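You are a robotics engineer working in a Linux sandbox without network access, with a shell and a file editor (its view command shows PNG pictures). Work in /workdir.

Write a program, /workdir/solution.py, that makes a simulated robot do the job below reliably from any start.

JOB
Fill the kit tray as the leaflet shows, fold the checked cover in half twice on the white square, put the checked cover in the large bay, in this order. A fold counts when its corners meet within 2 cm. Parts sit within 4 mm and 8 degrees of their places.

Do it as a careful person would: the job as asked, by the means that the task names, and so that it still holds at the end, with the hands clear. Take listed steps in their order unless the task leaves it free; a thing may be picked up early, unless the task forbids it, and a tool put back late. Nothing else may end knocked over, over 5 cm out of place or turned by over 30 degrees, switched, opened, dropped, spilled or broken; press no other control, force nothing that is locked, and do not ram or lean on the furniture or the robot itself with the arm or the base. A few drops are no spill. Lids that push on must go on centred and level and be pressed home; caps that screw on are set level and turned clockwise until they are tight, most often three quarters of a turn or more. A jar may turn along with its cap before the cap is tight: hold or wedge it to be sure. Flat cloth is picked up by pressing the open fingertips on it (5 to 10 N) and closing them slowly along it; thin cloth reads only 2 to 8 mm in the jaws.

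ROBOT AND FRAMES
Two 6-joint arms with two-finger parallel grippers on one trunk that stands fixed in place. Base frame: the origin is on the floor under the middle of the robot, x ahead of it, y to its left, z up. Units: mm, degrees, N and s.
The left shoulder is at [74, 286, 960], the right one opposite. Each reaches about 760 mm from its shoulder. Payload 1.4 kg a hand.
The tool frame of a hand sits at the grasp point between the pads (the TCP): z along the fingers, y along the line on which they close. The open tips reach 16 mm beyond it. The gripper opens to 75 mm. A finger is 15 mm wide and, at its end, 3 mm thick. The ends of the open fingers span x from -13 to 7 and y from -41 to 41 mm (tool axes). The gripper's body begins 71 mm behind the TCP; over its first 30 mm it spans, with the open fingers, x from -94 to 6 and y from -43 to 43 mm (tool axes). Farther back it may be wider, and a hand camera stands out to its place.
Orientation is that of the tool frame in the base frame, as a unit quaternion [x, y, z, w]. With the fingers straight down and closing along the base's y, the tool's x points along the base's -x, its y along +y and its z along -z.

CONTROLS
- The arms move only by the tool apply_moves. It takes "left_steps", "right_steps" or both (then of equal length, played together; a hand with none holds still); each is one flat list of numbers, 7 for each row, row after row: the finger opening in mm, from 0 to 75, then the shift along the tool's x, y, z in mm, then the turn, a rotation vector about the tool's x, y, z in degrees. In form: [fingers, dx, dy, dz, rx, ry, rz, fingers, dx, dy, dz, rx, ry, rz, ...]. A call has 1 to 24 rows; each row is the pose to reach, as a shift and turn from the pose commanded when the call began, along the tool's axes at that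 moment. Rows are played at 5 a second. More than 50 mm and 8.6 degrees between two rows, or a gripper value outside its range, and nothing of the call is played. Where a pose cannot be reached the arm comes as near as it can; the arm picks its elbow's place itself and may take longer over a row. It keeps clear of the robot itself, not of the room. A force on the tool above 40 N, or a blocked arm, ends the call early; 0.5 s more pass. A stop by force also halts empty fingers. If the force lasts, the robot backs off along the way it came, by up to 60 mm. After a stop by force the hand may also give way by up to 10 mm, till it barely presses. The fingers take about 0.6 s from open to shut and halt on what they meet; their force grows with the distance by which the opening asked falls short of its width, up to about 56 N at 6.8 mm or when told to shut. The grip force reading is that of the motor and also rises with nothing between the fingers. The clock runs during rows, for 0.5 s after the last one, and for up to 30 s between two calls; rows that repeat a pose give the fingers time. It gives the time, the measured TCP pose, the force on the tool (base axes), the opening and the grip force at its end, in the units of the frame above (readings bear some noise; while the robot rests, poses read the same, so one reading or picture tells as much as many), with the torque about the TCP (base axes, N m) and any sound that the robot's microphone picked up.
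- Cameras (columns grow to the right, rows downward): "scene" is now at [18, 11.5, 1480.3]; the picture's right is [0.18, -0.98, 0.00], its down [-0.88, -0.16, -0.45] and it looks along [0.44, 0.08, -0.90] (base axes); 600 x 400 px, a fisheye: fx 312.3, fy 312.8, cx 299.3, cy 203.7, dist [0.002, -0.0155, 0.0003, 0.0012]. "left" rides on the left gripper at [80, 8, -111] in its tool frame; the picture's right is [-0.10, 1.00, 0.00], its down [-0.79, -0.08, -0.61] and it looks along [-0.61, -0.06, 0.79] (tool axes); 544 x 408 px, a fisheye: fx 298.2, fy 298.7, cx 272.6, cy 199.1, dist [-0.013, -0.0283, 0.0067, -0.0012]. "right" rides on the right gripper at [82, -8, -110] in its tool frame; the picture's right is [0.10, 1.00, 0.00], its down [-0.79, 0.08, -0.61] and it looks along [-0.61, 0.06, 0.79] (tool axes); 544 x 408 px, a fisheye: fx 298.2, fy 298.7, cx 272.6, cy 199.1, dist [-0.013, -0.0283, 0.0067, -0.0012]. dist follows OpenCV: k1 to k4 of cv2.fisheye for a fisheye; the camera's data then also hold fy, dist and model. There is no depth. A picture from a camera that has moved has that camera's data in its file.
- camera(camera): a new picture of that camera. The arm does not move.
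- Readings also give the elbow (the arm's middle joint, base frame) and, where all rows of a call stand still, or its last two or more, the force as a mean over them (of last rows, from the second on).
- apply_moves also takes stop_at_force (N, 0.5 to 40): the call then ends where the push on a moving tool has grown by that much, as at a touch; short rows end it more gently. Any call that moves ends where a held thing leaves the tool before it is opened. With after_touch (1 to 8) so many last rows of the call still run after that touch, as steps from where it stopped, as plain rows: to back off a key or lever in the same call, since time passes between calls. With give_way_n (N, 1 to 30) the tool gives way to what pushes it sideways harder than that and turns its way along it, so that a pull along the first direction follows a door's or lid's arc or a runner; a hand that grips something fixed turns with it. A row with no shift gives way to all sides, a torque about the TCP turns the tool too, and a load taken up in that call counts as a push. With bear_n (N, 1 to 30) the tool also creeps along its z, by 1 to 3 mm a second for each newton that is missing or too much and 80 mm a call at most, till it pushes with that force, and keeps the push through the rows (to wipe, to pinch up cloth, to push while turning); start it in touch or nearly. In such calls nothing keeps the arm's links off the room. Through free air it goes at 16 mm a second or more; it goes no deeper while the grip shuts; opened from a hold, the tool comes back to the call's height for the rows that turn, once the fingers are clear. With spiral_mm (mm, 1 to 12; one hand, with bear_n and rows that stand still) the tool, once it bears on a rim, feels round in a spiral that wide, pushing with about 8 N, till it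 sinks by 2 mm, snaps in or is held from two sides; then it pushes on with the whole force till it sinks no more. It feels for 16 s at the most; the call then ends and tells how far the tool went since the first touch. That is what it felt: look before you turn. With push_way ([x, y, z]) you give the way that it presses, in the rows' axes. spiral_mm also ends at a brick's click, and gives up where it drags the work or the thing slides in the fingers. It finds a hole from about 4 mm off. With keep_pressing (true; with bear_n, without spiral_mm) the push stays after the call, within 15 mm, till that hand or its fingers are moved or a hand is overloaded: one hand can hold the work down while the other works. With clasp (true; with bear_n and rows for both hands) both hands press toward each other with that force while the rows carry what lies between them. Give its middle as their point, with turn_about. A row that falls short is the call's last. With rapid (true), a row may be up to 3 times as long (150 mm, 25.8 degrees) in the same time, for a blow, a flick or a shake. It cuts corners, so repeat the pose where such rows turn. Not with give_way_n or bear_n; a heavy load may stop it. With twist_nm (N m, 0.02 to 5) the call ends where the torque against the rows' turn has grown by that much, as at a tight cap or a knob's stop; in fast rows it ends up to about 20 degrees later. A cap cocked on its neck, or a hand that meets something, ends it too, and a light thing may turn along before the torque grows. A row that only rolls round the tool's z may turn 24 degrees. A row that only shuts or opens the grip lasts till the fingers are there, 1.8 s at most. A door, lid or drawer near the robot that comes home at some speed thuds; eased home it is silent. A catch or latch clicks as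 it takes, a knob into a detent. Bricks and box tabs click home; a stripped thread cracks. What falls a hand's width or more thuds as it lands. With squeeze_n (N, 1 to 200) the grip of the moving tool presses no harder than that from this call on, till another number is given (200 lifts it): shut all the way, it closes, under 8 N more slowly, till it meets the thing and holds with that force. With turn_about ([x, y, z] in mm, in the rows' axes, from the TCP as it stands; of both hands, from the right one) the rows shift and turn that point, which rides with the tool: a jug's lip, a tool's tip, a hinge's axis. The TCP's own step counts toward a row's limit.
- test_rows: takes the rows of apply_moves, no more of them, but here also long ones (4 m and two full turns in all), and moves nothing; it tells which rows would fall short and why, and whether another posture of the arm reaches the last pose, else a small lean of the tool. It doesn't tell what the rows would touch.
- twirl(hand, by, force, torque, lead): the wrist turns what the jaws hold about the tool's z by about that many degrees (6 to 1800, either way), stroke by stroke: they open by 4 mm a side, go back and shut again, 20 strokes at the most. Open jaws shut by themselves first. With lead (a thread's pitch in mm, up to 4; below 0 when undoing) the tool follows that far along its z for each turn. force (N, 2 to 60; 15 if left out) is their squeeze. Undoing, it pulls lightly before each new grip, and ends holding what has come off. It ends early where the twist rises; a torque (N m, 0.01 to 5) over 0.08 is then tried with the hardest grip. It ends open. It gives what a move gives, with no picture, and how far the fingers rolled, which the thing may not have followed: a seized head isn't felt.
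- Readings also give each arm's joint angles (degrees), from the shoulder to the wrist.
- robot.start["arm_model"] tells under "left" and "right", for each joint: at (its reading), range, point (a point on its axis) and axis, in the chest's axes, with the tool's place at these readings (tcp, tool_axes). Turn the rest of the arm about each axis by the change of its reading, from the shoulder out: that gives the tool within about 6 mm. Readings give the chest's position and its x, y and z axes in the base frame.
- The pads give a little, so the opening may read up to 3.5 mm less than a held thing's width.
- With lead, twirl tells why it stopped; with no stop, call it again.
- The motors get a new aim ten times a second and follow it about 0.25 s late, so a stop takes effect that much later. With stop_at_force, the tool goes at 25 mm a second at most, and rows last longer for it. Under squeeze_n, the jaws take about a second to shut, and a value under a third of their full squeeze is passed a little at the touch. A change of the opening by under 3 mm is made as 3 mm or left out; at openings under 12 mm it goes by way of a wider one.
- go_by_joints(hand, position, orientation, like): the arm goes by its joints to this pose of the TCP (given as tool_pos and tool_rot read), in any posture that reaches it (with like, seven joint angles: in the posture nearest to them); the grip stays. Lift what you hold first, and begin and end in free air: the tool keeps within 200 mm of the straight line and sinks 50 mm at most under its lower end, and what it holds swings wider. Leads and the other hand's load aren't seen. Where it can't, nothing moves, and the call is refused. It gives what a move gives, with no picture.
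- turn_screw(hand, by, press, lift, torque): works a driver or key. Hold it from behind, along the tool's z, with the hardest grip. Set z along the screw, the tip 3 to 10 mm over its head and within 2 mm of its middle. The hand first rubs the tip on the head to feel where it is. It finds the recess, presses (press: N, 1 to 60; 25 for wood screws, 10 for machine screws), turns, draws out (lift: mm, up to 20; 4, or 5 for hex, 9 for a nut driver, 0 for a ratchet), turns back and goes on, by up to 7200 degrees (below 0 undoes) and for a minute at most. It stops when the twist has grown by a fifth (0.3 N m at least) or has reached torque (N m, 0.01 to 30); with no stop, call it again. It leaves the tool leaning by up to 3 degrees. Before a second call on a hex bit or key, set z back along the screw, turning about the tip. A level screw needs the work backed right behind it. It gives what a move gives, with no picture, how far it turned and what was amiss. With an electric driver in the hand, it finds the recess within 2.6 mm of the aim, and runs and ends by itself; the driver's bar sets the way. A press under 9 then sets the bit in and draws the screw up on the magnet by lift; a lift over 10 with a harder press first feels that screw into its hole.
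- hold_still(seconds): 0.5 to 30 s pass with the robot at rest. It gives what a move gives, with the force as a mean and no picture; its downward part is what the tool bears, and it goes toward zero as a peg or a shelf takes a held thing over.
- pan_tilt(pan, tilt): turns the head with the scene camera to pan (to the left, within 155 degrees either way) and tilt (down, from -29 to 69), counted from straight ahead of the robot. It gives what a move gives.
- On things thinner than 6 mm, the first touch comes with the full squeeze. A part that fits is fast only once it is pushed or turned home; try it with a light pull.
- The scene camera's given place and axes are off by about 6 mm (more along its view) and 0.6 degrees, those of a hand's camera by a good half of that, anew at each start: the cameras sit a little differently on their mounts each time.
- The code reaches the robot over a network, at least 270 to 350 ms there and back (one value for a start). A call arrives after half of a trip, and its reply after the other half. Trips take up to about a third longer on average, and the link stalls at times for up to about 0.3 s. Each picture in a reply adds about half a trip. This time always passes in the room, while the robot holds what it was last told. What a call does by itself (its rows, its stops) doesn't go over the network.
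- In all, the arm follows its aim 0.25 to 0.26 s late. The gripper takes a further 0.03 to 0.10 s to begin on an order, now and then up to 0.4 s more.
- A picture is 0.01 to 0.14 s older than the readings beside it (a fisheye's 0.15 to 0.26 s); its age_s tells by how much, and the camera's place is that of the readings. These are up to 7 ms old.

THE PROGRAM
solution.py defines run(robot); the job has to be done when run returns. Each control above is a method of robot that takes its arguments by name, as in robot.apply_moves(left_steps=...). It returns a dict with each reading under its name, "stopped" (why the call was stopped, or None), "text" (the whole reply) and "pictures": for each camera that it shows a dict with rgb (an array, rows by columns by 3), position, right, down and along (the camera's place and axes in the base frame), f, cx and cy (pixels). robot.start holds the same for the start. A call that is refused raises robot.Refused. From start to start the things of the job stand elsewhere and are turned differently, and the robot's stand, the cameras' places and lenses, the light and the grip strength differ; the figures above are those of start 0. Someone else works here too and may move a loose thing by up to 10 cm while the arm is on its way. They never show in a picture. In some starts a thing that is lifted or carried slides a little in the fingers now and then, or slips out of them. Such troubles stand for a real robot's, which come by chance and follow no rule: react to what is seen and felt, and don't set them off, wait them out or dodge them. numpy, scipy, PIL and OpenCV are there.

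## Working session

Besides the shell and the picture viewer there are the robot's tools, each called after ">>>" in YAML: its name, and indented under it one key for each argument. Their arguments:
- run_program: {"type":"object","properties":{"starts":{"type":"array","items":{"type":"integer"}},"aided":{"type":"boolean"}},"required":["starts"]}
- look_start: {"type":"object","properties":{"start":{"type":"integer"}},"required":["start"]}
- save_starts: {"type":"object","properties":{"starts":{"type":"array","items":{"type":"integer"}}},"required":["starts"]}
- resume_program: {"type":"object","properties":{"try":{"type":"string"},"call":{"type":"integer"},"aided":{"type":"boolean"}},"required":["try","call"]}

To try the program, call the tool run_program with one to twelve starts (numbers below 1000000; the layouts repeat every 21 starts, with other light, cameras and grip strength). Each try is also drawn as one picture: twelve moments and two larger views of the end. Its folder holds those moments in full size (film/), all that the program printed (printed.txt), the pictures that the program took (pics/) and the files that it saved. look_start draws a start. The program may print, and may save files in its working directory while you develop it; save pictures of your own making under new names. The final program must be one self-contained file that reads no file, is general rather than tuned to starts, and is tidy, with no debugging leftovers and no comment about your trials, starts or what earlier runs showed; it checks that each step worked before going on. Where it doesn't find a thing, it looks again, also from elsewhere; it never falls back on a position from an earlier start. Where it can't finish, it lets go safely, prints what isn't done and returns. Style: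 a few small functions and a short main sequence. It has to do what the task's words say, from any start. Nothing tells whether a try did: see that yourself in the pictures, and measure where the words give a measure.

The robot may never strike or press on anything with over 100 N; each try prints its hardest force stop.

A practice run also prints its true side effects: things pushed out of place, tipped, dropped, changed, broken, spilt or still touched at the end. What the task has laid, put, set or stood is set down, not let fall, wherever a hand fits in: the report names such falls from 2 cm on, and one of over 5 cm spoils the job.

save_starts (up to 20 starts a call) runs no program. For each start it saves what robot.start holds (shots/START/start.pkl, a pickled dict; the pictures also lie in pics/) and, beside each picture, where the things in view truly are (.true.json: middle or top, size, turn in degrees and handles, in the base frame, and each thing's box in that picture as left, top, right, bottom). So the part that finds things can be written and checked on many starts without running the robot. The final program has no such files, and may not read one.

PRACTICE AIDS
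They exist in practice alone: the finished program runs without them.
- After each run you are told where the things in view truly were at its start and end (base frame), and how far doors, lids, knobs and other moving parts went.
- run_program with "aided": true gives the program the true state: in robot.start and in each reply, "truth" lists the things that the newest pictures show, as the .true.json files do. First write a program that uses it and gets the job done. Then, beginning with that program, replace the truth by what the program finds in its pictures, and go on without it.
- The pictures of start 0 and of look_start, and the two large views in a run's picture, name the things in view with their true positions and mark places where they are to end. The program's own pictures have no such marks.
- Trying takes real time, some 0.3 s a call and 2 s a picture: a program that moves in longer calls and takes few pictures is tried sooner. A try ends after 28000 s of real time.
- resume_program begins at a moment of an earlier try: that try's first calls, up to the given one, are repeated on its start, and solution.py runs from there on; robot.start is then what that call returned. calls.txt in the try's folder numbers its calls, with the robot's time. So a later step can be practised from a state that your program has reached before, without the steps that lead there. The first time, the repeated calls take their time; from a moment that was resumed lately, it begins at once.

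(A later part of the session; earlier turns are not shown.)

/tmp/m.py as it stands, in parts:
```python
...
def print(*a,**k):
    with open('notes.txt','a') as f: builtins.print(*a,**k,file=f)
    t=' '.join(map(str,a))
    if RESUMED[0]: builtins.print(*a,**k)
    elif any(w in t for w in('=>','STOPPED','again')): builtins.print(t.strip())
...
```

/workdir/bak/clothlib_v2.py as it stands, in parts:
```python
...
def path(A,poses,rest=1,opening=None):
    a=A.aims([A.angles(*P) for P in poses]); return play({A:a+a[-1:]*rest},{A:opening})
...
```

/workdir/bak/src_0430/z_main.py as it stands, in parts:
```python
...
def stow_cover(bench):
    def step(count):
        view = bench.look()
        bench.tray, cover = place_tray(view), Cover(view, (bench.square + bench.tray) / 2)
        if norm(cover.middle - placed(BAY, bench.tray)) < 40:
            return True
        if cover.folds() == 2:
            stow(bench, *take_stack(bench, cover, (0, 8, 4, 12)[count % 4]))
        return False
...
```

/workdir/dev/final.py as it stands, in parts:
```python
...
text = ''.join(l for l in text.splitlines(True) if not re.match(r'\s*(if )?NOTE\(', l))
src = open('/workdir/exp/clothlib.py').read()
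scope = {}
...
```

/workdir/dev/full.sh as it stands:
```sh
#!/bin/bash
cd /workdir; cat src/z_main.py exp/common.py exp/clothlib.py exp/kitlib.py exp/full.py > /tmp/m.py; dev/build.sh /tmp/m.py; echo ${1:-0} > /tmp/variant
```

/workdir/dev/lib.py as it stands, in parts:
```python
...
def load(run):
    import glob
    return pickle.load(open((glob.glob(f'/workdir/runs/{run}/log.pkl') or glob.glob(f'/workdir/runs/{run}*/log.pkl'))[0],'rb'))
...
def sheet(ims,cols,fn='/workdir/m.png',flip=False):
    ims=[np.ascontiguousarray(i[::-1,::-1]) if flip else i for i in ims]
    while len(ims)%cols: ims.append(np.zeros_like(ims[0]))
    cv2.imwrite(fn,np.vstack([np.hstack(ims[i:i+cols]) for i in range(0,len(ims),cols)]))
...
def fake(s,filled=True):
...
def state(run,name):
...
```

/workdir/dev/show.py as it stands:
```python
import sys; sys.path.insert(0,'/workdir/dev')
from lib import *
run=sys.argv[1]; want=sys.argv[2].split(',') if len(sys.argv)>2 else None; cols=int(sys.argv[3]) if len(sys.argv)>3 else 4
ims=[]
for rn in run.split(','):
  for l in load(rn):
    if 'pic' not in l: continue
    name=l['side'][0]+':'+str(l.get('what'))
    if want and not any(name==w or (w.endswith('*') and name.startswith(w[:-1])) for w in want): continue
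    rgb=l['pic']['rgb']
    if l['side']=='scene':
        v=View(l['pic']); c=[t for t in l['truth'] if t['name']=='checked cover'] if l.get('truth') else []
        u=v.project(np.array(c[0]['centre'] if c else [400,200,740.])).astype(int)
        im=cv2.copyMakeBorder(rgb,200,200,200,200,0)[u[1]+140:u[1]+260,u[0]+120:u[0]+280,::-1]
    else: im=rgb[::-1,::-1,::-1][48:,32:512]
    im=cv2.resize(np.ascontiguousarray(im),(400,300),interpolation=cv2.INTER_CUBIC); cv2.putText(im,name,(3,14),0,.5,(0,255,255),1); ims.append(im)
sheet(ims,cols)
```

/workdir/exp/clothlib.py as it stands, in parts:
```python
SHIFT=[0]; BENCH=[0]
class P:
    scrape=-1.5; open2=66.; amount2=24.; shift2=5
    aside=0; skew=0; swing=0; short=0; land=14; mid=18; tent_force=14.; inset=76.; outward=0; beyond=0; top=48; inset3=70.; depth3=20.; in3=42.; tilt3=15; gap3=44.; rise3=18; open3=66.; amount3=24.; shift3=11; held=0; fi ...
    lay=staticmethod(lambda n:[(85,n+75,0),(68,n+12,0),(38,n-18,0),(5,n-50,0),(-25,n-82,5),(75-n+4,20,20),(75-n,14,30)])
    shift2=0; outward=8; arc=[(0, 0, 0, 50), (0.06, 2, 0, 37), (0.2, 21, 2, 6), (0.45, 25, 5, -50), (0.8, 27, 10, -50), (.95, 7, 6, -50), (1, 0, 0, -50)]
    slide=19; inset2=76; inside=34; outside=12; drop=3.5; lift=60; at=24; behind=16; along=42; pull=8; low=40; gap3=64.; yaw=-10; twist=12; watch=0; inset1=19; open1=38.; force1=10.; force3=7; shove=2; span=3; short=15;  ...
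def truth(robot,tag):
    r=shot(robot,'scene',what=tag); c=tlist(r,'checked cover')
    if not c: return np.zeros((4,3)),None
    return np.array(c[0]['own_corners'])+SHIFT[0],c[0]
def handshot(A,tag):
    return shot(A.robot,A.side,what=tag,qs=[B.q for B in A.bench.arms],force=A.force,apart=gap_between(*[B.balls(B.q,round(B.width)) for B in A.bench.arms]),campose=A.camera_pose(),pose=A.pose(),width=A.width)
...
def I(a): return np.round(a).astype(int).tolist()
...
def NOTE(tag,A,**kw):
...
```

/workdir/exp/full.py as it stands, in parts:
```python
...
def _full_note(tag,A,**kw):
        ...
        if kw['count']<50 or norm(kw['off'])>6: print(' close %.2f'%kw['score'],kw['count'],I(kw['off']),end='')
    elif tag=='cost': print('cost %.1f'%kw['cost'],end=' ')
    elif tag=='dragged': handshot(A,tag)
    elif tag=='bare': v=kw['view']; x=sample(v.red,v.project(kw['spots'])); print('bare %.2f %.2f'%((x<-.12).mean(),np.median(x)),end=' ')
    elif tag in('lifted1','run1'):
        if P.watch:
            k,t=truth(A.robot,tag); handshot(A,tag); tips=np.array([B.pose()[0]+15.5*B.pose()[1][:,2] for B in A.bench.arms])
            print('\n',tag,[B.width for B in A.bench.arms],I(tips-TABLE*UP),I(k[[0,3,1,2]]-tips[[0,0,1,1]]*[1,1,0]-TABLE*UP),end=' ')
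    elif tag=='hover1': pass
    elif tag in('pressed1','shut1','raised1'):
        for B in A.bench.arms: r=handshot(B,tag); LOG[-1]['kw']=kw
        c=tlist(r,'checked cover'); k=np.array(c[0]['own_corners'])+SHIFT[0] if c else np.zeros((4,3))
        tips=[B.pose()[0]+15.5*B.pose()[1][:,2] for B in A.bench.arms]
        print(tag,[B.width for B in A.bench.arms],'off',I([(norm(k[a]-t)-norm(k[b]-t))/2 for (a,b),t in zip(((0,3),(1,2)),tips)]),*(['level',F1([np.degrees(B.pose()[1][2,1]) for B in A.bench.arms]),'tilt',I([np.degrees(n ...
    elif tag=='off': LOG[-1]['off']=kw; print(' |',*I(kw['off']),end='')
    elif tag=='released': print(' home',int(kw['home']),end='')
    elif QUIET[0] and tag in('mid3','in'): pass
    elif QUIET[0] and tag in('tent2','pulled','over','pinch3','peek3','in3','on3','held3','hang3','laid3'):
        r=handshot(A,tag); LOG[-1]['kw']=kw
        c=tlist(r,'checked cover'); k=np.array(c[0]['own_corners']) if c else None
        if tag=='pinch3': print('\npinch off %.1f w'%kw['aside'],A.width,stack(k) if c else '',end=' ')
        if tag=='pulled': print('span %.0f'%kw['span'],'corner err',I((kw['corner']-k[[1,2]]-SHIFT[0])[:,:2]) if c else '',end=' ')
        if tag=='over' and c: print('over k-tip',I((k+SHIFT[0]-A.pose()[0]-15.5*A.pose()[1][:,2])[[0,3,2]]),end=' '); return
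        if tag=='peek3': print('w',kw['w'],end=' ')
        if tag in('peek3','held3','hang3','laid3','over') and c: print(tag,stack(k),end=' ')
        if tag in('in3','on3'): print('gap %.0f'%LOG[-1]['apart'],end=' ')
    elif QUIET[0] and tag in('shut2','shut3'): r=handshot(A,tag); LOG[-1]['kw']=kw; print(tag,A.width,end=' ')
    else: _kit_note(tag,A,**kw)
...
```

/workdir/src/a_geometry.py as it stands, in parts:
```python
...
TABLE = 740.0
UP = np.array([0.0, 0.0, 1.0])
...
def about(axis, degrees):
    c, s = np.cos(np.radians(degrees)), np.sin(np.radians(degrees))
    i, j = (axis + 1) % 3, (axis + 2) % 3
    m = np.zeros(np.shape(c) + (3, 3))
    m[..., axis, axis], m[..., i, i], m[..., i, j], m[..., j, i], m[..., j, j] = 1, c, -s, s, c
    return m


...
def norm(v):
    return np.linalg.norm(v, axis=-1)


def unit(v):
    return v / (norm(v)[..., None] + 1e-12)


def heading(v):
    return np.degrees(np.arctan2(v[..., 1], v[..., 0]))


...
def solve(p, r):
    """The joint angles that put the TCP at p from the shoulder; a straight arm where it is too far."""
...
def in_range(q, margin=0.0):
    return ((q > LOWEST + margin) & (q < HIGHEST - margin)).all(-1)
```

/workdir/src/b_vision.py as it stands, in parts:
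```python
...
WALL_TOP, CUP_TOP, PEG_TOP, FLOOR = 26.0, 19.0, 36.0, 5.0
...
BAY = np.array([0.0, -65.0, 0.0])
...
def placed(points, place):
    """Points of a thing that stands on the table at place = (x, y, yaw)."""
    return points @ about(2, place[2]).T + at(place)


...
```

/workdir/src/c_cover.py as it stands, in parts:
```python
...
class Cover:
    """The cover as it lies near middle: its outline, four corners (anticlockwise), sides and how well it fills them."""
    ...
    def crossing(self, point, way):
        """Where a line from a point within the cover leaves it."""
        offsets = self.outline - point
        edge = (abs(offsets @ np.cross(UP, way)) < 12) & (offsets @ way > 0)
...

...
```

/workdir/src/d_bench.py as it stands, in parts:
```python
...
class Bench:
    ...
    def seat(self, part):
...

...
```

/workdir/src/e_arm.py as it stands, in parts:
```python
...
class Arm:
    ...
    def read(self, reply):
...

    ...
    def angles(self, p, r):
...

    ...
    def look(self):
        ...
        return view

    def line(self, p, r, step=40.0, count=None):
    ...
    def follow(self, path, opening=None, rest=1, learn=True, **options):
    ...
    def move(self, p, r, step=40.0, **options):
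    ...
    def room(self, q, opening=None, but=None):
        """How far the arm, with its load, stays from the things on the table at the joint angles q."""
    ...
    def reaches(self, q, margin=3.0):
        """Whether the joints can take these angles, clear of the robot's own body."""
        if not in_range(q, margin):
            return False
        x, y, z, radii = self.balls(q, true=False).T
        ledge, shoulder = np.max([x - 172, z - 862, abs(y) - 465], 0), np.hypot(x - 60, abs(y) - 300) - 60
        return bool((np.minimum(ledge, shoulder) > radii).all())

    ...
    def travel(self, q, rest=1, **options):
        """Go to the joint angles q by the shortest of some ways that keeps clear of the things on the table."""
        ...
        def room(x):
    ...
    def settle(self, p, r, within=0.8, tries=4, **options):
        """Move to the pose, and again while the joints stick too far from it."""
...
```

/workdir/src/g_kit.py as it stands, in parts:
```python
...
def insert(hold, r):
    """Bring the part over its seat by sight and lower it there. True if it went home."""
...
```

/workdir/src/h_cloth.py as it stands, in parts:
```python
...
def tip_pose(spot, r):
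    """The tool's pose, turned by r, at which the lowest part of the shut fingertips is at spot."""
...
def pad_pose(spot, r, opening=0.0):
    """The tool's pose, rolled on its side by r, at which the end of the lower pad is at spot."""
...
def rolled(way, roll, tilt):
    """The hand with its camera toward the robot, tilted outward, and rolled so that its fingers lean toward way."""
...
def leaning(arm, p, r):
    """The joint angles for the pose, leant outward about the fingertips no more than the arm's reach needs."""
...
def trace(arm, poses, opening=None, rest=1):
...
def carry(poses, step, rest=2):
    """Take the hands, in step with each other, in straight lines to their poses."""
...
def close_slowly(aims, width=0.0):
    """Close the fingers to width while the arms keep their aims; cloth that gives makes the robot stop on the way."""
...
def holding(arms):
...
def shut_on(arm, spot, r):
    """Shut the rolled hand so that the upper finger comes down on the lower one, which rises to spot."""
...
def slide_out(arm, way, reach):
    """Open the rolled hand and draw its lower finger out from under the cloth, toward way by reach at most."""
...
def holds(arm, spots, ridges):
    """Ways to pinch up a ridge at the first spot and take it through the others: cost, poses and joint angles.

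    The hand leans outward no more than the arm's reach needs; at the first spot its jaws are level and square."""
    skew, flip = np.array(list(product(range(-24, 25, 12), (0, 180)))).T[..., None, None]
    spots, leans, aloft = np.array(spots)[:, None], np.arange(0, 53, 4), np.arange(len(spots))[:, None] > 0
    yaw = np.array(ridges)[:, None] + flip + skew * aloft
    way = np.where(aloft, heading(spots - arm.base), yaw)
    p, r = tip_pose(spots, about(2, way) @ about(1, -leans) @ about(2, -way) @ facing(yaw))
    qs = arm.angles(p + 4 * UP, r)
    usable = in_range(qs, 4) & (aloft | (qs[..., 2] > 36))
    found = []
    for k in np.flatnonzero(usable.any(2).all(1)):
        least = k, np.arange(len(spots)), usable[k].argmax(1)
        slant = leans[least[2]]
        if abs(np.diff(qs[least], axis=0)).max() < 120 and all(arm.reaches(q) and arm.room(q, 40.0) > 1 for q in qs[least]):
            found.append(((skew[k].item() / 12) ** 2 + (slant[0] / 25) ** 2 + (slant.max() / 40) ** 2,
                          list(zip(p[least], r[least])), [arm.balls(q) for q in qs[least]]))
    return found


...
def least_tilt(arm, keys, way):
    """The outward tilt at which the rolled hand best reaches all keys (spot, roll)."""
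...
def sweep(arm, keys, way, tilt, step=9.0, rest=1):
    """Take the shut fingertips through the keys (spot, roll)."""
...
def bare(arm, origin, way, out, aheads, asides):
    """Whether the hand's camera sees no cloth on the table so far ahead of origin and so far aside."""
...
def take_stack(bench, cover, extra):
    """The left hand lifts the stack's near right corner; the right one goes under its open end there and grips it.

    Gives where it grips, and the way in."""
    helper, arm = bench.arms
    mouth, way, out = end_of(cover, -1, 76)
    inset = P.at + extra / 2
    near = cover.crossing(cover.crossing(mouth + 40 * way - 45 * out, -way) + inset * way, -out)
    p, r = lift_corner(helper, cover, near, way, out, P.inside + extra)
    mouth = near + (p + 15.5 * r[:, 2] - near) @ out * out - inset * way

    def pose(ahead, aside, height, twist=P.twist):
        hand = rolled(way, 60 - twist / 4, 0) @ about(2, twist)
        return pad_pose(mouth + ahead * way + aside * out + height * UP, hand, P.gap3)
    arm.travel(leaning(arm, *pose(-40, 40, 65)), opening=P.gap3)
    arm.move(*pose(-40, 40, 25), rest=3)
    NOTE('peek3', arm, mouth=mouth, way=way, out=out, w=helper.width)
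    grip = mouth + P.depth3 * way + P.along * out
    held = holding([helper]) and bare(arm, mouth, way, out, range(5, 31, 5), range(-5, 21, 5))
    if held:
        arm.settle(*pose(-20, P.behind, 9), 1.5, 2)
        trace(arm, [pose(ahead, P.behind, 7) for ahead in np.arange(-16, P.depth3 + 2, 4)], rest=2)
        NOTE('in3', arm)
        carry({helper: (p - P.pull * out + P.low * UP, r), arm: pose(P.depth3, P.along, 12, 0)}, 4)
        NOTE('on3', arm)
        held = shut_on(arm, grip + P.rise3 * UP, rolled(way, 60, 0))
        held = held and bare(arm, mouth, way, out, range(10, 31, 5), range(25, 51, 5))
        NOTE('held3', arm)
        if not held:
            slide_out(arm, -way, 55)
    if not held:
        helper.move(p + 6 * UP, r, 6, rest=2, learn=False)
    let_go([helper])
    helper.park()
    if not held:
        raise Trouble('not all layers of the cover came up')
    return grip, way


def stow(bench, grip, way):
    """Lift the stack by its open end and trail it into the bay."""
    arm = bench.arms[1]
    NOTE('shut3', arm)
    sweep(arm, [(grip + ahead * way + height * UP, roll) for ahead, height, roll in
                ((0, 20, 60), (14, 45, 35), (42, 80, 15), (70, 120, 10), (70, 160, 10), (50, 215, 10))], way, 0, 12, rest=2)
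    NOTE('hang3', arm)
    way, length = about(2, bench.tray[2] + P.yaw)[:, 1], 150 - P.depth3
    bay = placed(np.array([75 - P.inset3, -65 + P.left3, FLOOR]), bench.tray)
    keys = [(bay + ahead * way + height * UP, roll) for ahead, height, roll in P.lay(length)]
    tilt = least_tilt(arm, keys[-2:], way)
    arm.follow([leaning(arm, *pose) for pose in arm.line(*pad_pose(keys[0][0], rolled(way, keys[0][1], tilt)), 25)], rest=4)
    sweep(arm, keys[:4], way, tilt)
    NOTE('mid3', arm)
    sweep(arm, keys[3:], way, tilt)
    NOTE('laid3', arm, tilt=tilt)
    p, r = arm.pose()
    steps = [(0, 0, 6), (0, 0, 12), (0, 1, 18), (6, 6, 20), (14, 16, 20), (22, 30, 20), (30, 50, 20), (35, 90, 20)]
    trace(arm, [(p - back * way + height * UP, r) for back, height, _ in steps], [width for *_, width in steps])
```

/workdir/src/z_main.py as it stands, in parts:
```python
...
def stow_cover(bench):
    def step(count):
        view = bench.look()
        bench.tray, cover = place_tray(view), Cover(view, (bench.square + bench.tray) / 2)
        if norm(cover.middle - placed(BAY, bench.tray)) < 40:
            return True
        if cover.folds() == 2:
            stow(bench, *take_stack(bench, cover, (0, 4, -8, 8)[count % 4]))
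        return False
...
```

```bash
cd /workdir; ls -lt --time-style=+%d_%H:%M exp | awk '{print $6,$5,$7}' | tr '\n' ';'; echo; for f in g1 g2 g3 g4 g5 g6 g7 g8 g9 h1 h2 m1 m2 m3 p1 p2 p3; do echo "--- $f: $(grep -h '^def \|^#' exp/$f.py | cut -c1-70 | tr '\n' ' ')"; done; cat exp/pinch.py
```

```text
  ;27_04:30 2857 clothlib.py;27_04:11 1639 pinch.py;27_03:39 5995 full.py;26_23:36 3128 common.py;26_23:36 1695 kitlib.py;26_22:14 427 k5.py;26_22:00 1194 m3.py;26_21:28 1771 m2.py;26_21:08 681 m1.py;26_20:53 674 p3.py;26_20:44 2346 p2.py;26_20:20 498 p1.py;26_20:04 1457 k9.py;26_19:54 1788 k8.py;26_19:44 1261 k7.py;26_19:15 1832 k6.py;26_18:23 466 k4.py;26_18:15 1815 k2.py;26_17:55 508 k3.py;26_17:26 954 k1.py;26_17:11 5282 h2.py;26_17:11 2697 h1lib.py;26_17:04 3019 h1.py;26_16:46 2152 g9.py;26_16:26 2112 g8.py;26_16:01 416 g6.py;26_15:28 1699 g7.py;26_15:10 1701 g5.py;26_14:58 949 g4.py;26_14:49 1325 g3.py;26_14:35 1940 g2.py;26_14:22 512 g1.py;26_13:58 996 cloth5.py;26_13:46 1096 cloth4.py;26_13:21 1126 cloth3.py;26_12:52 2433 cloth2.py;26_12:32 3842 cloth1.py;26_12:27 624 probe.py;26_12:21 1163 collect.py;
--- g1: def run(robot): 
--- g2: def run(robot): 
--- g3: def run(robot): 
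--- g4: def run(robot): 
--- g5: def run(robot): 
--- g6: def run(robot): 
--- g7: def run(robot): 
--- g8: def legs(A,way,out,tag): def fold2(robot,bench,d=68,w=74,f=10,mid=38,h=14,bias=0,roll=0,n=135,t def run(robot): 
--- g9: def legs(A,way,out,tag): def fold2(robot,bench,d=68,ws=((74,38),(74,38)),f=10,h=14,bias=0,roll= def run(robot): 
--- h1: def rolled(way,roll): def jaw_pose(A,spot,way,roll,w): def reach(A,p,r): def tent(robot,bench,d=62,inset=18,w=74,mid=38,f=10,roll=60,gap=40,dep def over(robot,bench,e,e2,way,P,roll=60,end=-50,depth=18,top=55,beyond def run(robot): 
--- h2: def rolled(way,roll): def jaw_pose(A,spot,way,roll,w): def reach(A,p,r): def tent(robot,bench,d=62,inset=18,w=74,mid=38,f=10,roll=60,gap=40,dep def over(robot,bench,e,e2,way,P,roll=60,end=-50,depth=18,top=55,beyond def stow(robot,bench,d=62,inset=28,w=74,mid=36,f=12,roll=55,gap=48,dep def run(robot): 
--- m1: def run(robot): 
--- m2: def run(robot): 
--- m3: def run(robot): 
--- p1: def run(robot): 
--- p2: def ramp(arm,new,rate=0.35): def creep(arm,q,care): def creep2(arm,p,r,care): def run(robot): 
--- p3: def kitloop(robot,bench): def run(robot): 
import random,os
VAR=[dict(),dict(open1=36.),dict(force1=17.),dict(force1=4.),dict(inset1=33),dict(open1=28.),dict(inset1=10)]
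def run(robot):
  try:
    robot=Spy(robot); bench=Bench(robot); BENCH[0]=bench; set_up(bench); NOTE('stage',bench,left=3)
    play({arm: [solve(*arm.sent)] for arm in bench.arms}, {}, squeeze_n=200)
    order=list(range(len(VAR))); random.Random(int(bench.tray[0]*1000)).shuffle(order)
    base={k:getattr(P,k) for v in VAR for k in v}
    for n in order:
        for k,x in {**base,**VAR[n]}.items(): setattr(P,k,x)
        cover=Cover(bench.look(),bench.square); cost,plan=plan_first_fold(bench,side_grips(cover))
        if not plan: print('no plan'); break
        grip={a:v[0] for a,v in plan.items()}
        for arm,(p,r) in list(grip.items())[::-1]: arm.travel(leaning(arm,p+55*UP,r),opening=P.open1,rest=3)
        grip={arm:(p+cover.offset(arm.look(),p+15.5*r[:,2])@r[:,1]*r[:,1],r) for arm,(p,r) in grip.items()}
        aims=press(grip,P.force1); R=bench.arms[1]
        def corners(tag):
            c=tlist(handshot(R,tag),'checked cover'); return np.array(c[0]['own_corners'])
        k0=corners('pressed1'); close_slowly(aims); k1=corners('shut1'); LOG[-1]['n_var']=n
        ax=unit(k0[2]+k0[3]-k0[0]-k0[1]); d=(k1-k0)@ax
        print('\nV%d'%n,I(cover.sides),'tilt',I(np.degrees(np.arccos(-R.pose()[1][2,2]))),'R',I([d[1],-d[2]]),R.width,'L',I([d[0],-d[3]]),bench.arms[0].width,end='')
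        widths=np.arange(4,P.open1+8,4.)
        play({a:[aims[a]]*len(widths) for a in aims},dict.fromkeys(aims,widths))
        carry({arm:(p+50*UP,r) for arm,(p,r) in grip.items()},12)
  finally: save()
```

```bash
cd /workdir; python3 dev/show.py 155_start31,155_start33,155_start26 's:cover,r:hang3,s:end' 5; sed -n 1,40p src/b_vision.py | grep -n "TRAY\|BAY\|WALL\|FLOOR"; grep -n "^TRAY\|^BAY\|^WALL\|^FLOOR\|^CUP\|^PEG" src/*.py
```

```text
src/b_vision.py:162:TRAY_HALF = np.array([100.0, 163.0])
src/b_vision.py:163:WALL_TOP, CUP_TOP, PEG_TOP, FLOOR = 26.0, 19.0, 36.0, 5.0
src/b_vision.py:164:WALLS = [((-98, -161), (-98, 161)), ((98, -161), (98, 161)), ((-98, -161), (98, -161)), ((-98, 161), (98, 161)),
src/b_vision.py:166:CUPS = [((0, 66), 13.8), ((-64, 66), 27.1), ((-64, 128), 24.95)]
src/b_vision.py:167:PEGS = [(64, 128), (64, 66), (0, 128)]
src/b_vision.py:168:BAY = np.array([0.0, -65.0, 0.0])
src/b_vision.py:184:TRAY_EDGES, TRAY_RIDGES = tray_outline(), tray_outline(0.0)[::3, 0]
```

View /workdir/m.png

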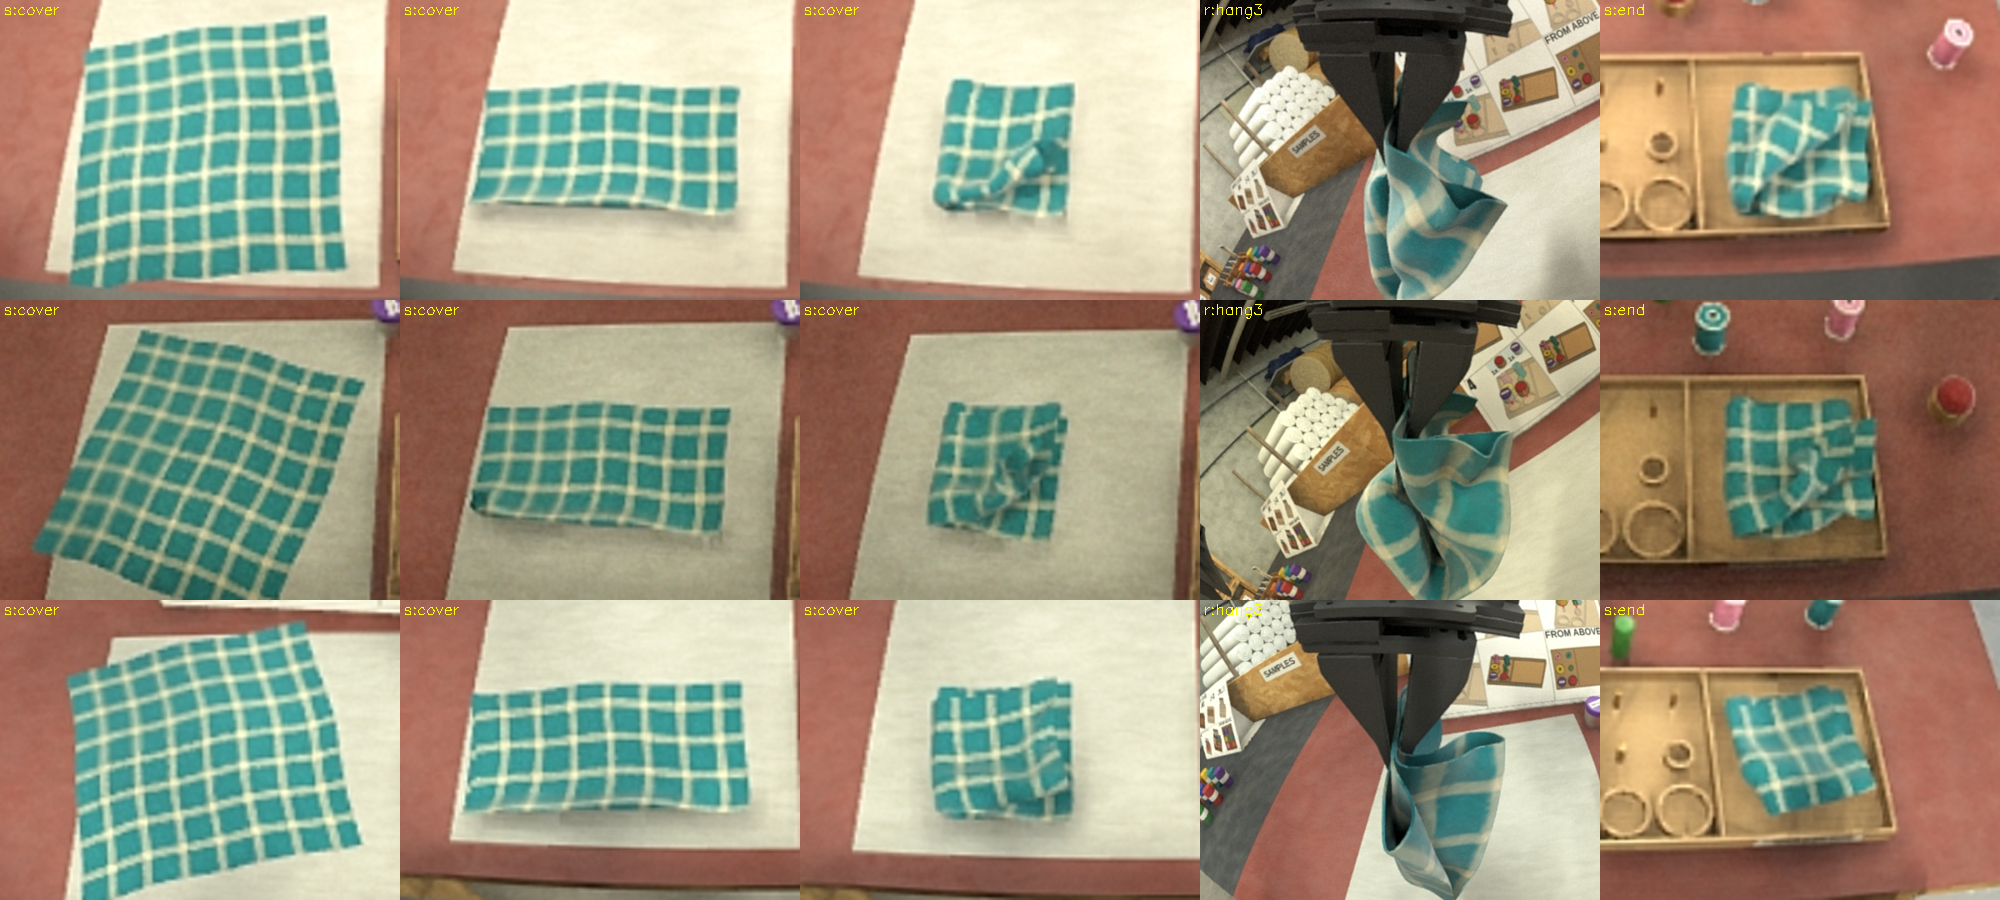

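```bash
cd /workdir; sed -n 160,170p src/b_vision.py; cat exp/g5.py | head -30; sed -n '/def stow/,$p' exp/h2.py | cut -c1-260
```

```text
# ---------------------------------------------------------------- the tray

TRAY_HALF = np.array([100.0, 163.0])
WALL_TOP, CUP_TOP, PEG_TOP, FLOOR = 26.0, 19.0, 36.0, 5.0
WALLS = [((-98, -161), (-98, 161)), ((98, -161), (98, 161)), ((-98, -161), (98, -161)), ((-98, 161), (98, 161)),
         ((-98, 31), (98, 31))]
CUPS = [((0, 66), 13.8), ((-64, 66), 27.1), ((-64, 128), 24.95)]
PEGS = [(64, 128), (64, 66), (0, 128)]
BAY = np.array([0.0, -65.0, 0.0])


VAR=[[dict(final=f,w=w,gap=g,f=n) for f,w,g,n in ((6,52,-7,7),(4,52,-7,7),(4,52,-7,7),(6,52,-7,7),(0,52,-7,7),(0,52,-7,7))],
 [dict(final=f,w=w,gap=g,f=n) for f,w,g,n in ((0,64,-7,7),(0,64,-7,7),(4,64,-7,7),(4,64,-7,7),(0,64,-7,3),(0,64,-7,3))]]
def run(robot):
  try:
    robot=Spy(robot); bench,ex=load_state(robot,'022_start1','strip'); L,R=bench.arms; X=np.array([1.,0,0])
    for i,V in enumerate(VAR[variant()]):
        print(list(V.values()),end=''); end=1-2*(i%2); ks=[1,2] if end>0 else [0,3]
        cover=Cover(bench.look(),bench.square); k0,c=truth(robot,'%dbefore'%i); ol,o_r,tl,tr=ends(cover,X)
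        if end<0: ol,o_r=o_r,ol
        way=unit(ol-o_r); inn=np.cross(way,UP); inn*=-np.sign(inn@X)
        edge=cover.crossing(o_r+60*inn+40*way,-way); yaw=heading(inn)+180; TAG[0]=str(i); print((k0[ks[1]]-k0[ks[0]])[:2].round().astype(int).tolist(),end='')
        w=V['w']; g=edge+way*(w/2-V['gap']); p,r=tip_pose(g+2*UP,facing(yaw))
        L.travel(L.angles(p+40*UP,r),opening=w); _carry({L:(p+12*UP,r)},15); L.settle(p+6*UP,r,1.5,2); aim=pressed(L,(p,r),V['f']); shut_to(L,aim,V['final']); handshot(L,'pinch')
        print(' w',L.width,L.reply['left_grip_force'],end='')
        up=[lean_pose(L,g+UP*z+way*s,r) for s,z in((0,5),(1,15),(3,30),(10,50),(20,70),(35,90),(50,110))]
        path(L,up); handshot(L,'lift'); k,c=truth(robot,'x'); print(' lifted',(k[ks]-k0[ks]).round().astype(int).tolist(),L.width)
        path(L,up[-2::-1]); p,r=L.pose(); path(L,[lean_to(L,(p+UP*h-way*s,r)) for h,s in((-2,0),(-3,6),(-3,12),(-3,18),(-3,24),(0,30),(25,30),(60,30),(90,30))],opening=[L.width+4,L.width+14,L.width+26,L.width+38,w])
    bench.look(); truth(robot,'9before')
  finally: save()
def stow(robot,bench,d=62,inset=28,w=74,mid=36,f=12,roll=55,gap=48,depth=24,h=5,end=40,twice=0):
    L,R=bench.arms; X=np.array([1.,0,0]); TAG[0]='3'
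    cover=Cover(bench.look(),bench.square); ol,o_r,tl,tr=ends(cover,X); way=unit(ol-o_r+tl-tr); out=np.cross(way,UP)
    e=o_r+unit(tr-o_r)*d; k,c=truth(robot,'x'); k0=k; print(stack(k,way))
    p,r=tip_pose(e+inset*way+4*UP,facing(heading(-way))); print(L.angles(p,r))
    L.travel(L.angles(p+55*UP,r),opening=w); _carry({L:(p+20*UP,r)},15)
    for i in range(1+twice):
        L.settle(p+9*UP,r,1.5,2); aim=pressed(L,(p,r),f); close_to(L,aim,mid); handshot(L,'g')
        L.move(p+10*UP,r,rest=2); L.move(p+10*UP,r,opening=60,rest=3)
    L.move(p+70*UP,r,rest=2); L.park()
    k,c=truth(robot,'tent'); print('tent',(k-k0)[[0,3,2,1],:2].round().tolist())
    def P(s,z,g=gap,roll=roll,e=e,way=way):
        r=rolled(-way,-roll); n=np.cross(r[:,0],r[:,2]); n*=np.sign(n[2]); return e+s*way+z*UP-15.5*r[:,2]+n*g/2,r
    print(R.angles(*P(-30,h)),R.room(R.angles(*P(-30,h)),gap))
    R.travel(R.angles(*reach(R,*P(-40,70))),opening=gap); R.move(*P(-30,h+8),15); R.settle(*P(-25,h),1.5,2); handshot(R,'mouth')
    R.move(*P(depth,h),5,rest=2); handshot(R,'in')
    gs=np.maximum(0,np.arange(gap-5,-11,-5)); a=R.aims([R.angles(*P(depth,h+10*(1-g/gap),g)) for g in gs]); play({R:a},{R:gs}); close_to(R,a[-1],0); print('w',R.width); handshot(R,'shut')
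    path(R,[reach(R,*P(depth+20*np.sin(np.pi*u),h+10+190*u,0,roll*(1-u)+20*u)) for u in np.linspace(0,1,18)[1:]],rest=2); handshot(R,'hang'); k,c=truth(robot,'3hang'); print('hang',R.width,stack(k,way))
    bay=placed(np.array([0,-65,FLOOR]),bench.tray); y=about(2,bench.tray[2])[:,1]; n=150-depth; b=bay+(75-d)*np.cross(y,UP)
    Q=lambda s,z,roll: reach(R,*P(s,z,0,roll,b,y))
    R.move(*Q(95,n+75,20),25,rest=4)
    T=np.array([(95,n+75,20),(62,n+12,25),(35,n-18,30),(5,n-50,35),(-25,n-82,end),(75-n,16,end)])
    path(R,[Q(*[np.interp(u,range(6),c) for c in T.T]) for u in np.linspace(0,5,22)[1:]]); handshot(R,'laid'); k,c=truth(robot,'x'); print(stack(k,y))
    p,r=R.pose(); ws=[6,12,18,20,20,20,20,20]
    path(R,[reach(R,p-y*s+UP*z,r) for (s,z),w in zip(((0,0),(0,0),(0,1),(6,6),(14,16),(22,30),(30,50),(35,90)),ws)],opening=ws)
    bench.look(); k,c=truth(robot,'3done'); print('=>',stack(k,y,c),'in bay',(np.array(c['centre'])-tlist(LOG[-1],'large bay')[0]['top']).round())
VAR=[dict(),dict(twice=1,mid=46)]
def run(robot):
  try:
    a=VAR[variant()]; print(a)
    robot=Spy(robot); bench,ex=load_state(robot,'056_start1','folded')
    stow(robot,bench,**a)
  finally: save()
```

```bash
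cd /workdir; cat > dev/s13.py <<'EOF'
import sys; sys.path.insert(0,'dev')
from lib import *
b,arms,k,Ly=fake(0); R=arms[1]
for sq in [(385,240),(435,140),(435,190),(385,290),(385,140),(385,190),(485,290),(335,240)]:
    b.square=np.array([*sq,0.]); b.tray=b.square+[-60,-365,0]
    for p in b.parts: p.foot=b.seat(p)
    way=unit(np.array([-39,51,0.])); c=placed(np.array([0,-65,FLOOR]),b.tray); n=172; t=107
    o=''
    for ahead,h,roll in [(t+10,n+60,0),(t-5,n+10,0),(t-60,n-45,0),(t-n+30,45,10),(t-n,14,35)]:
        ok=[]
        for tilt in (0,10,20,30,40):
            q=R.angles(*pad_pose(c+ahead*way+h*UP,rolled(way,roll,tilt)))
            ok.append('#' if R.reaches(q,3) else 'r' if in_range(q,3) else '.')
        o+=' '+''.join(ok)
    print(sq,o,q.round(),R.room(q,0.).round())
EOF
python3 dev/s13.py; grep -n "out of reach\|blocked\|stopped" runs/155_start39/notes.txt runs/155_start26/notes.txt | cut -c1-600
```

```text
(385, 240)  #rrrr #rrrr #rrrr ####r ##### [-13.  32. 129.  12.  51.  34.] 9.0
(435, 140)  #rrrr #rrrr ##rrr ##### .#### [-26.  47. 100.  43.  51.  55.] 9.0
(435, 190)  #rrrr #rrrr ##rrr ##### ##### [-19.  42. 109.  30.  51.  44.] 9.0
(385, 290)  ##rrr ##rrr ##rrr ####r ##### [ -4.  30. 135.  -2.  49.  20.] 9.0
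(385, 140)  rrrrr rrrrr #rrrr ##### ##### [-30.  41. 112.  41.  50.  60.] 9.0
(385, 190)  rrrrr rrrrr #rrrr ####r ##### [-22.  36. 121.  27.  51.  48.] 9.0
(485, 290)  .###r ####r ####r ##### .#### [ -3.  44. 107.  11.  49.  19.] 9.0
(335, 240)  rrrrr rrrrr #rrrr ##rrr ##### [-16.  27. 140.   9.  51.  38.] 9.0
runs/155_start39/notes.txt:3:cover 0 [306, 314] 0.91 [22, 9] cost 2.5 offset [[0, 0], [16, 5]] pressed1 [38.0, 38.0] off [-6, 21] level 0.2 -1.4 tilt [0, 33] yaw [-252, -252] shut1 [2.0, 3.0] off [-7, 12] raised1 [2.0, 0.0] off [-6, 26] ## 82 keep_trying>step>fold_first>let_go>play stopped in row 8 (right hand): the arm was blocked; the commanded pose is now the measured []
runs/155_start26/notes.txt:3:cover 0 [307, 317] 0.91 [17, 47] cost 1.0 offset [[-1, 0], [11, 3]] ## 66 step>fold_first>press>carry>play stopped in row 5 (right hand): the force on the tool passed its limit at 40 N (the reading []
```

```bash
cd /workdir; cat > dev/s14.py <<'EOF'
import sys; sys.path.insert(0,'dev')
from lib import *
ims=[]
for rn in ('155_start26','155_start39'):
    L=load(rn); b=state(rn,'ready'); print(rn,[A.errors.round(1) for A in b.arms][1])
    for l in L:
        if l.get('what') in('pressed1',) and l['side']=='right':
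            print(l['qs'][1].round(),l['pose'][0].round(),l['kw']['grip'][1][0].round(),l['force'],l['apart'])
            ims.append(np.ascontiguousarray(l['pic']['rgb'][::-1,::-1,::-1]))
sheet(ims,3)
EOF
python3 dev/s14.py; sed -n '64,68p' runs/155_start26/calls.txt | cut -c1-300
```

```text
155_start26 [ 0.1  0.   1.   3.1  1.1 -2.9 24.9 -3.5  1.  -0.2 -0.7  0.4  0.6  0.7  0.6 -0.4 -0.1  0.2]
[40. 79. 26. 61. 18. 66.] [495.  64. 756.] [495.  64. 757.] [-1.3 -0.9 12.2] 83.50173209166071
155_start39 [  0.   -0.2   0.1  -6.2   1.5  -3.2  -9.9 -12.6   6.9   0.   -0.1   0.6   0.5   0.5   0.7   0.    0.1   0.1]
[37. 85. 16. 71. 29. 71.] [476.  74. 759.] [471.  72. 757.] [ 1.1 -1.3 16. ] 96.09594850276059
[43. 75. 35. 68. 12. 60.] [435.  55. 756.] [441.  61. 757.] [-4.6 -3.7 16.5] 74.65145764110176
64 140.0 s camera
65 140.4 s camera
66 142.6 s apply_moves
67 144.0 s apply_moves
68 145.4 s apply_moves
```

```bash
cd /workdir; ls runs/155_start26/pics | tr '\n' ' '; echo; ls runs/155_start39/pics | tr '\n' ' '; sed -n '55,72p' runs/155_start26/calls.txt | cut -c1-200; sed -n '/^class Spy/,$p' exp/common.py
```

```text
000_left.json 000_left.png 000_right.json 000_right.png 000_scene.json 000_scene.png 010_scene.json 010_scene.png 013_right.json 013_right.png 015_right.json 015_right.png 018_right.json 018_right.png 020_right.json 020_right.png 023_right.json 023_right.png 027_right.json 027_right.png 030_right.json 030_right.png 032_right.json 032_right.png 035_right.json 035_right.png 039_scene.json 039_scene.png 043_left.json 043_left.png 046_left.json 046_left.png 048_left.json 048_left.png 051_left.json 051_left.png 053_left.json 053_left.png 056_left.json 056_left.png 058_left.json 058_left.png 061_left.json 061_left.png 064_left.json 064_left.png 068_scene.json 068_scene.png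 069_scene.json 069_scene.png 070_scene.json 070_scene.png 073_scene.json 073_scene.png 074_scene.json 074_scene.png 081_scene.json 081_scene.png 082_left.json 082_left.png 083_right.json 083_right.png 091_left.json 091_left.png 092_right.json 092_right.png 095_left.json 095_left.png 096_right.json 096_right.png 098_left.json 098_left.png 099_right.json 099_right.png 114_scene.json 114_scene.png 115_scene.json 115_scene.png 118_scene.json 118_scene.png 127_left.json 127_left.png 129_scene.json 129_scene.png 138_left.json 138_left.png 140_left.json 140_left.png 142_scene.json 142_scene.png 143_left.json 143_left.png 146_left.json 146_left.png 151_scene.json 151_scene.png 152_scene.json 152_scene.png 154_scene.json 154_scene.png 157_scene.json 157_scene.png 162_left.json 162_left.png 168_right.json 168_right.png 169_right.json 169_right.png 173_right.json 173_right.png 175_right.json 175_right.png 179_right.json 179_right.png 180_right.json 180_right.png 183_right.json 183_right.png 186_right.json 186_right.png 191_right.json 191_right.png 195_scene.json 195_scene.png 196_scene.json 196_scene.png 197_scene.json 197_scene.png 
000_left.json 000_left.png 000_right.json 000_right.png 000_scene.json 000_scene.png 010_scene.json 010_scene.png 013_right.json 013_right.png 015_right.json 015_right.png 018_right.json 018_right.png 021_right.json 021_right.png 023_right.json 023_right.png 026_right.json 026_right.png 030_right.json 030_right.png 033_right.json 033_right.png 035_right.json 035_right.png 039_scene.json 039_scene.png 043_left.json 043_left.png 046_left.json 046_left.png 048_left.json 048_left.png 051_left.json 051_left.png 053_left.json 053_left.png 056_left.json 056_left.png 058_left.json 058_left.png 061_left.json 061_left.png 065_left.json 065_left.png 069_scene.json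 069_scene.png 070_scene.json 070_scene.png 071_scene.json 071_scene.png 074_scene.json 074_scene.png 075_scene.json 075_scene.png 082_scene.json 082_scene.png 083_left.json 083_left.png 084_right.json 084_right.png 092_left.json 092_left.png 093_right.json 093_right.png 096_left.json 096_left.png 097_right.json 097_right.png 099_left.json 099_left.png 100_right.json 100_right.png 111_scene.json 111_scene.png 112_scene.json 112_scene.png 118_scene.json 118_scene.png 119_left.json 119_left.png 120_right.json 120_right.png 127_left.json 127_left.png 128_right.json 128_right.png 131_left.json 131_left.png 132_right.json 132_right.png 134_left.json 134_left.png 135_right.json 135_right.png 147_scene.json 147_scene.png 148_scene.json 148_scene.png 151_scene.json 151_scene.png 158_left.json 158_left.png 161_scene.json 161_scene.png 171_left.json 171_left.png 173_left.json 173_left.png 175_scene.json 175_scene.png 176_left.json 176_left.png 179_left.json 179_left.png 184_scene.json 184_scene.png 185_scene.json 185_scene.png 186_scene.json 186_scene.png 187_scene.json 187_scene.png 188_scene.json 188_scene.png 189_scene.json 189_scene.png 190_scene.json 190_scene.png 191_scene.json 191_scene.png 192_scene.json 192_scene.png 193_scene.json 193_scene.png 55 121.9 s hold_still
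56 122.9 s apply_moves
57 123.2 s camera
58 123.7 s camera
59 130.7 s apply_moves
60 132.0 s apply_moves
61 137.7 s apply_moves
62 139.3 s apply_moves
63 139.6 s camera
64 140.0 s camera
65 140.4 s camera
66 142.6 s apply_moves
67 144.0 s apply_moves
68 145.4 s apply_moves
69 146.9 s apply_moves
70 148.3 s apply_moves
71 150.3 s apply_moves
72 150.6 s camera
class Spy:
    def __init__(s,robot): s.robot=robot; s.start=robot.start; s.Refused=robot.Refused; s.n=0
    def __getattr__(s,name):
        f=getattr(s.robot,name)
        def call(**kw):
            import inspect
            s.n+=1; r=f(**kw); t=r.get('text','')
            if name=='camera': s.truth=r.get('truth')
            if 'held thing' in (r.get('stopped') or '') and BENCH[0] and any(len(A.load) for A in BENCH[0].arms): print(' LEFT',s.n,end='')
            if name!='test_rows' and ('reach' in t or (r.get('stopped') and 'held thing' not in r['stopped']) or 'sound' in t):
                print('##',s.n,'>'.join(x.function for x in inspect.stack()[1:6][::-1]),(r.get('stopped') or '')[:90],[l[-110:] for l in t.split('\n') if 'reach' in l or 'sound' in l])
            return r
        return call
def save_state(robot,bench,name,**extra):
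    robot.hold_still(seconds=.5)
    S=dict(bench={k:v for k,v in bench.__dict__.items() if k not in('robot','arms','parts','view')},parts=[(p.foot,p.up,p.lettering) for p in bench.parts],seated=[p.seated for p in bench.parts],arms=[{k:v for k,v in A.__dict__.items() if k not in('robot','bench','reply')} for A in bench.arms],extra=extra)
    pickle.dump(S,open(f'state_{name}.pkl','wb')); print(' [%s@%d]'%(name,robot.n),end='')
def load_state(robot,run,name):
    S=pickle.load(open(f'/workdir/runs/{run}/state_{name}.pkl','rb'))
    bench=Bench(robot); bench.__dict__.update(S['bench']); bench.parts=kit()
    for p,v in zip(bench.parts,S.get('parts',[])): p.foot,p.up,p.lettering=v
    for p,v in zip(bench.parts,S.get('seated',[])): p.seated=v
    for d in S['arms']:
        A=Arm.__new__(Arm); A.unsure=True; A.__dict__.update(d); A.robot,A.bench=robot,bench; A.read(robot.start); bench.arms.append(A)
    if 'T' in S['extra']: SHIFT[0]=(bench.tray-S['extra']['T'])*[1,1,0]
    return bench,S['extra']
```

```bash
cd /workdir; python3 - <<'EOF'
p='/workdir/src/h_cloth.py'; s=open(p).read()
s=s.replace('''    close_slowly(aims)
    held = holding(plan)
''','''    close_slowly(aims, P.mid1)
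    NOTE('tent1', list(plan)[0])
    carry({arm: (p + P.up1 * UP, r) for arm, (p, r) in grip.items()}, 2)
    NOTE('up1', list(plan)[0])
    close_slowly({arm: solve(*arm.sent) for arm in plan})
    held = holding(plan)
''')
s=s.replace("(aloft | (qs[..., 2] > 36))","(aloft | (qs[..., 2] > 45))")
old=s[s.index("    mouth = near + (p + 15.5"):s.index("    if not held:\n        helper.move")]
new='''    mouth = near + (p + 15.5 * r[:, 2] - near) @ out * out - inset * way
    raised = Cover(bench.look(park=False), cover.middle)
    grip = raised.crossing(raised.crossing(mouth + 40 * way + 60 * out, out) - P.reach3 * out, -way) + P.depth3 * way

    def pose(ahead, aside, height, twist=P.twist):
        hand = rolled(way, 60 - twist / 4, 0) @ about(2, twist)
        return pad_pose(mouth + ahead * way + aside * out + height * UP, hand, P.gap3)
    arm.travel(leaning(arm, *pose(-40, 40, 65)), opening=P.gap3)
    arm.move(*pose(-40, 40, 25), rest=3)
    NOTE('peek3', arm, mouth=mouth, way=way, out=out, w=helper.width, grip=grip)
    held = holding([helper]) and bare(arm, mouth, way, out, range(5, 31, 5), range(-5, 21, 5))
    if held:
        tilt = least_tilt(arm, [(grip + 20 * UP, 60)], way)
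        arm.settle(*pose(-20, P.behind, 9), 1.5, 2)
        trace(arm, [pose(ahead, P.behind, 7) for ahead in np.arange(-16, 24, 4)], rest=2)
        NOTE('in3', arm)
        carry({helper: (p - P.pull * out + P.low * UP, r), arm: pose(22, 42, 10, 0)}, 4, rest=0)
        trace(arm, arm.line(*pad_pose(grip + P.slide3 * UP, rolled(way, 60, tilt), P.gap3), 5), rest=2)
        NOTE('on3', arm)
        held = shut_on(arm, grip + P.rise3 * UP, rolled(way, 60, tilt))
        held = held and bare(arm, grip, way, out, range(-12, 9, 5), range(-17, 9, 5))
        NOTE('held3', arm)
        if not held:
            slide_out(arm, -way, 55)
'''
s=s.replace(old,new)
old=s[s.index("def stow(bench"):]
new='''def stow(bench, grip, way):
    """Lift the stack by its loose corners and trail it aslant into the bay."""
    arm = bench.arms[1]
    NOTE('shut3', arm)
    inward = np.array([P.reach3 - 77, 77 - P.depth3, 0.0])
    way, half = about(2, heading(inward) - 90) @ way, 77 * abs(unit(inward)).sum()
    length = half + norm(inward)
    keys = [(grip + ahead * way + height * UP, roll) for ahead, height, roll in P.up3]
    trace(arm, arm.line(*pad_pose(keys[0][0], rolled(way, keys[0][1], P.tilt3)), 8), rest=0)
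    sweep(arm, keys, way, P.tilt3, 12, rest=2)
    NOTE('hang3', arm)
    way = about(2, bench.tray[2] + P.yaw) @ unit(inward)
    first = placed(BAY + [P.far3, P.left3, FLOOR], bench.tray) + half * way
    keys = [(first + ahead * way + height * UP, roll) for ahead, height, roll in P.lay(length)]
    arm.follow([leaning(arm, *pose) for pose in arm.line(*pad_pose(keys[0][0], rolled(way, keys[0][1], P.tilt3)), 25)], rest=4)
    NOTE('top3', arm)
    sweep(arm, keys[:4], way, P.tilt3)
    NOTE('mid3', arm)
    sweep(arm, keys[3:], way, P.tilt3)
    NOTE('laid3', arm)
    p, r = arm.pose()
    steps = [(0, 0, 6), (0, 0, 12), (0, 1, 18), (6, 6, 20), (14, 16, 20), (22, 30, 20), (30, 50, 20), (35, 90, 20)]
    trace(arm, [(p - back * way + height * UP, r) for back, height, _ in steps], [width for *_, width in steps])
'''
s=s.replace(old,new)
open(p,'w').write(s)
p='/workdir/src/e_arm.py'; s=open(p).read()
s=s.replace("ledge, shoulder = np.max([x - 172, z - 862, abs(y) - 465], 0), np.hypot(x - 60, abs(y) - 300) - 60",
"ledge = np.max([x - 172, z - 862, abs(y) - 465], 0)\n        shoulder = np.maximum(np.hypot(x - 60, abs(y) - 300) - 60, z - 1080)")
open(p,'w').write(s)
p='/workdir/exp/clothlib.py'; s=open(p).read()
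a=s.index('class P:'); b=s.index('def truth(')
s=s[:a]+'''class P:
    stop=''; watch=0
    inset1=19; open1=56.; mid1=26.; up1=5; force1=10.
    inset2=76; slide=19; span=10; short=15; land=14; arc=[(0, 0, 0, 50), (0.06, 2, 0, 37), (0.2, 21, 2, 6), (0.45, 25, 5, -50), (0.8, 27, 10, -50), (.95, 7, 6, -50), (1, 0, 0, -50)]
    inside=26; at=20; drop=3.5; force3=7; shove=2; lift=60; behind=16; pull=8; low=40; gap3=64.; twist=12
    reach3=36; depth3=24; slide3=10; rise3=19; tilt3=28; yaw=0; far3=0; left3=0
    up3=[(0, 24, 52), (16, 55, 30), (50, 95, 12), (85, 140, 5), (95, 190, 0), (80, 245, 0)]
    lay=staticmethod(lambda n:[(10,n+60,0),(0,n+10,0),(-30,n-20,0),(-65,n-55,0),(-105,n-95,5),(4-n,20,20),(-n,14,30)])
'''+s[b:]
open(p,'w').write(s)
p='/workdir/exp/full.py'; s=open(p).read()
s=s.replace("    elif tag=='hover1': pass\n","""    elif tag=='hover1': pass
    elif tag in('tent1','up1'):
        for B in A.bench.arms: handshot(B,tag)
        print(tag,[B.width for B in A.bench.arms],I([(B.pose()[0]-tip_pose(TABLE*UP,B.pose()[1])[0])[2] for B in A.bench.arms]),end=' ')
    elif tag in('top3','mid3'): handshot(A,tag); truth(A.robot,tag)
""")
s=s.replace("        if tag=='peek3': print('w',kw['w'],end=' ')\n","        if tag=='peek3': print('w',kw['w'],'along',I((kw['grip']-kw['mouth'])@np.array([kw['out'],kw['way']]).T),end=' ')\n        if tag=='held3' and c: print('k2-tip',I(k[2]+SHIFT[0]-A.pose()[0]-15.5*A.pose()[1][:,2]),end=' ')\n")
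open(p,'w').write(s)
p='/workdir/src/z_main.py'; s=open(p).read()
s=s.replace("(0, 4, -8, 8)[count % 4]","(0, 8, 4, 12)[count % 4]")
open(p,'w').write(s)
EOF
python3 dev/s13.py; dev/full.sh; grep -n "def placed" -A4 src/*.py
```

```text
(385, 240)  ##### ##### ####r ##### ##### [-13.  32. 129.  12.  51.  34.] 9.0
(435, 140)  ##### ##### ##### ##### .#### [-26.  47. 100.  43.  51.  55.] 9.0
(435, 190)  ##### ##### ##### ##### ##### [-19.  42. 109.  30.  51.  44.] 9.0
(385, 290)  ##### ##### ##### ##### ##### [ -4.  30. 135.  -2.  49.  20.] 9.0
(385, 140)  ###rr ####r ####r ##### ##### [-30.  41. 112.  41.  50.  60.] 9.0
(385, 190)  ##### ##### ####r ##### ##### [-22.  36. 121.  27.  51.  48.] 9.0
(485, 290)  .#### ##### ##### ##### .#### [ -3.  44. 107.  11.  49.  19.] 9.0
(335, 240)  ##### ##### ####r ###rr ##### [-16.  27. 140.   9.  51.  38.] 9.0
2050 solution.py
src/b_vision.py:221:def placed(points, place):
src/b_vision.py-222-    """Points of a thing that stands on the table at place = (x, y, yaw)."""
src/b_vision.py-223-    return points @ about(2, place[2]).T + at(place)
src/b_vision.py-224-
src/b_vision.py-225-
```

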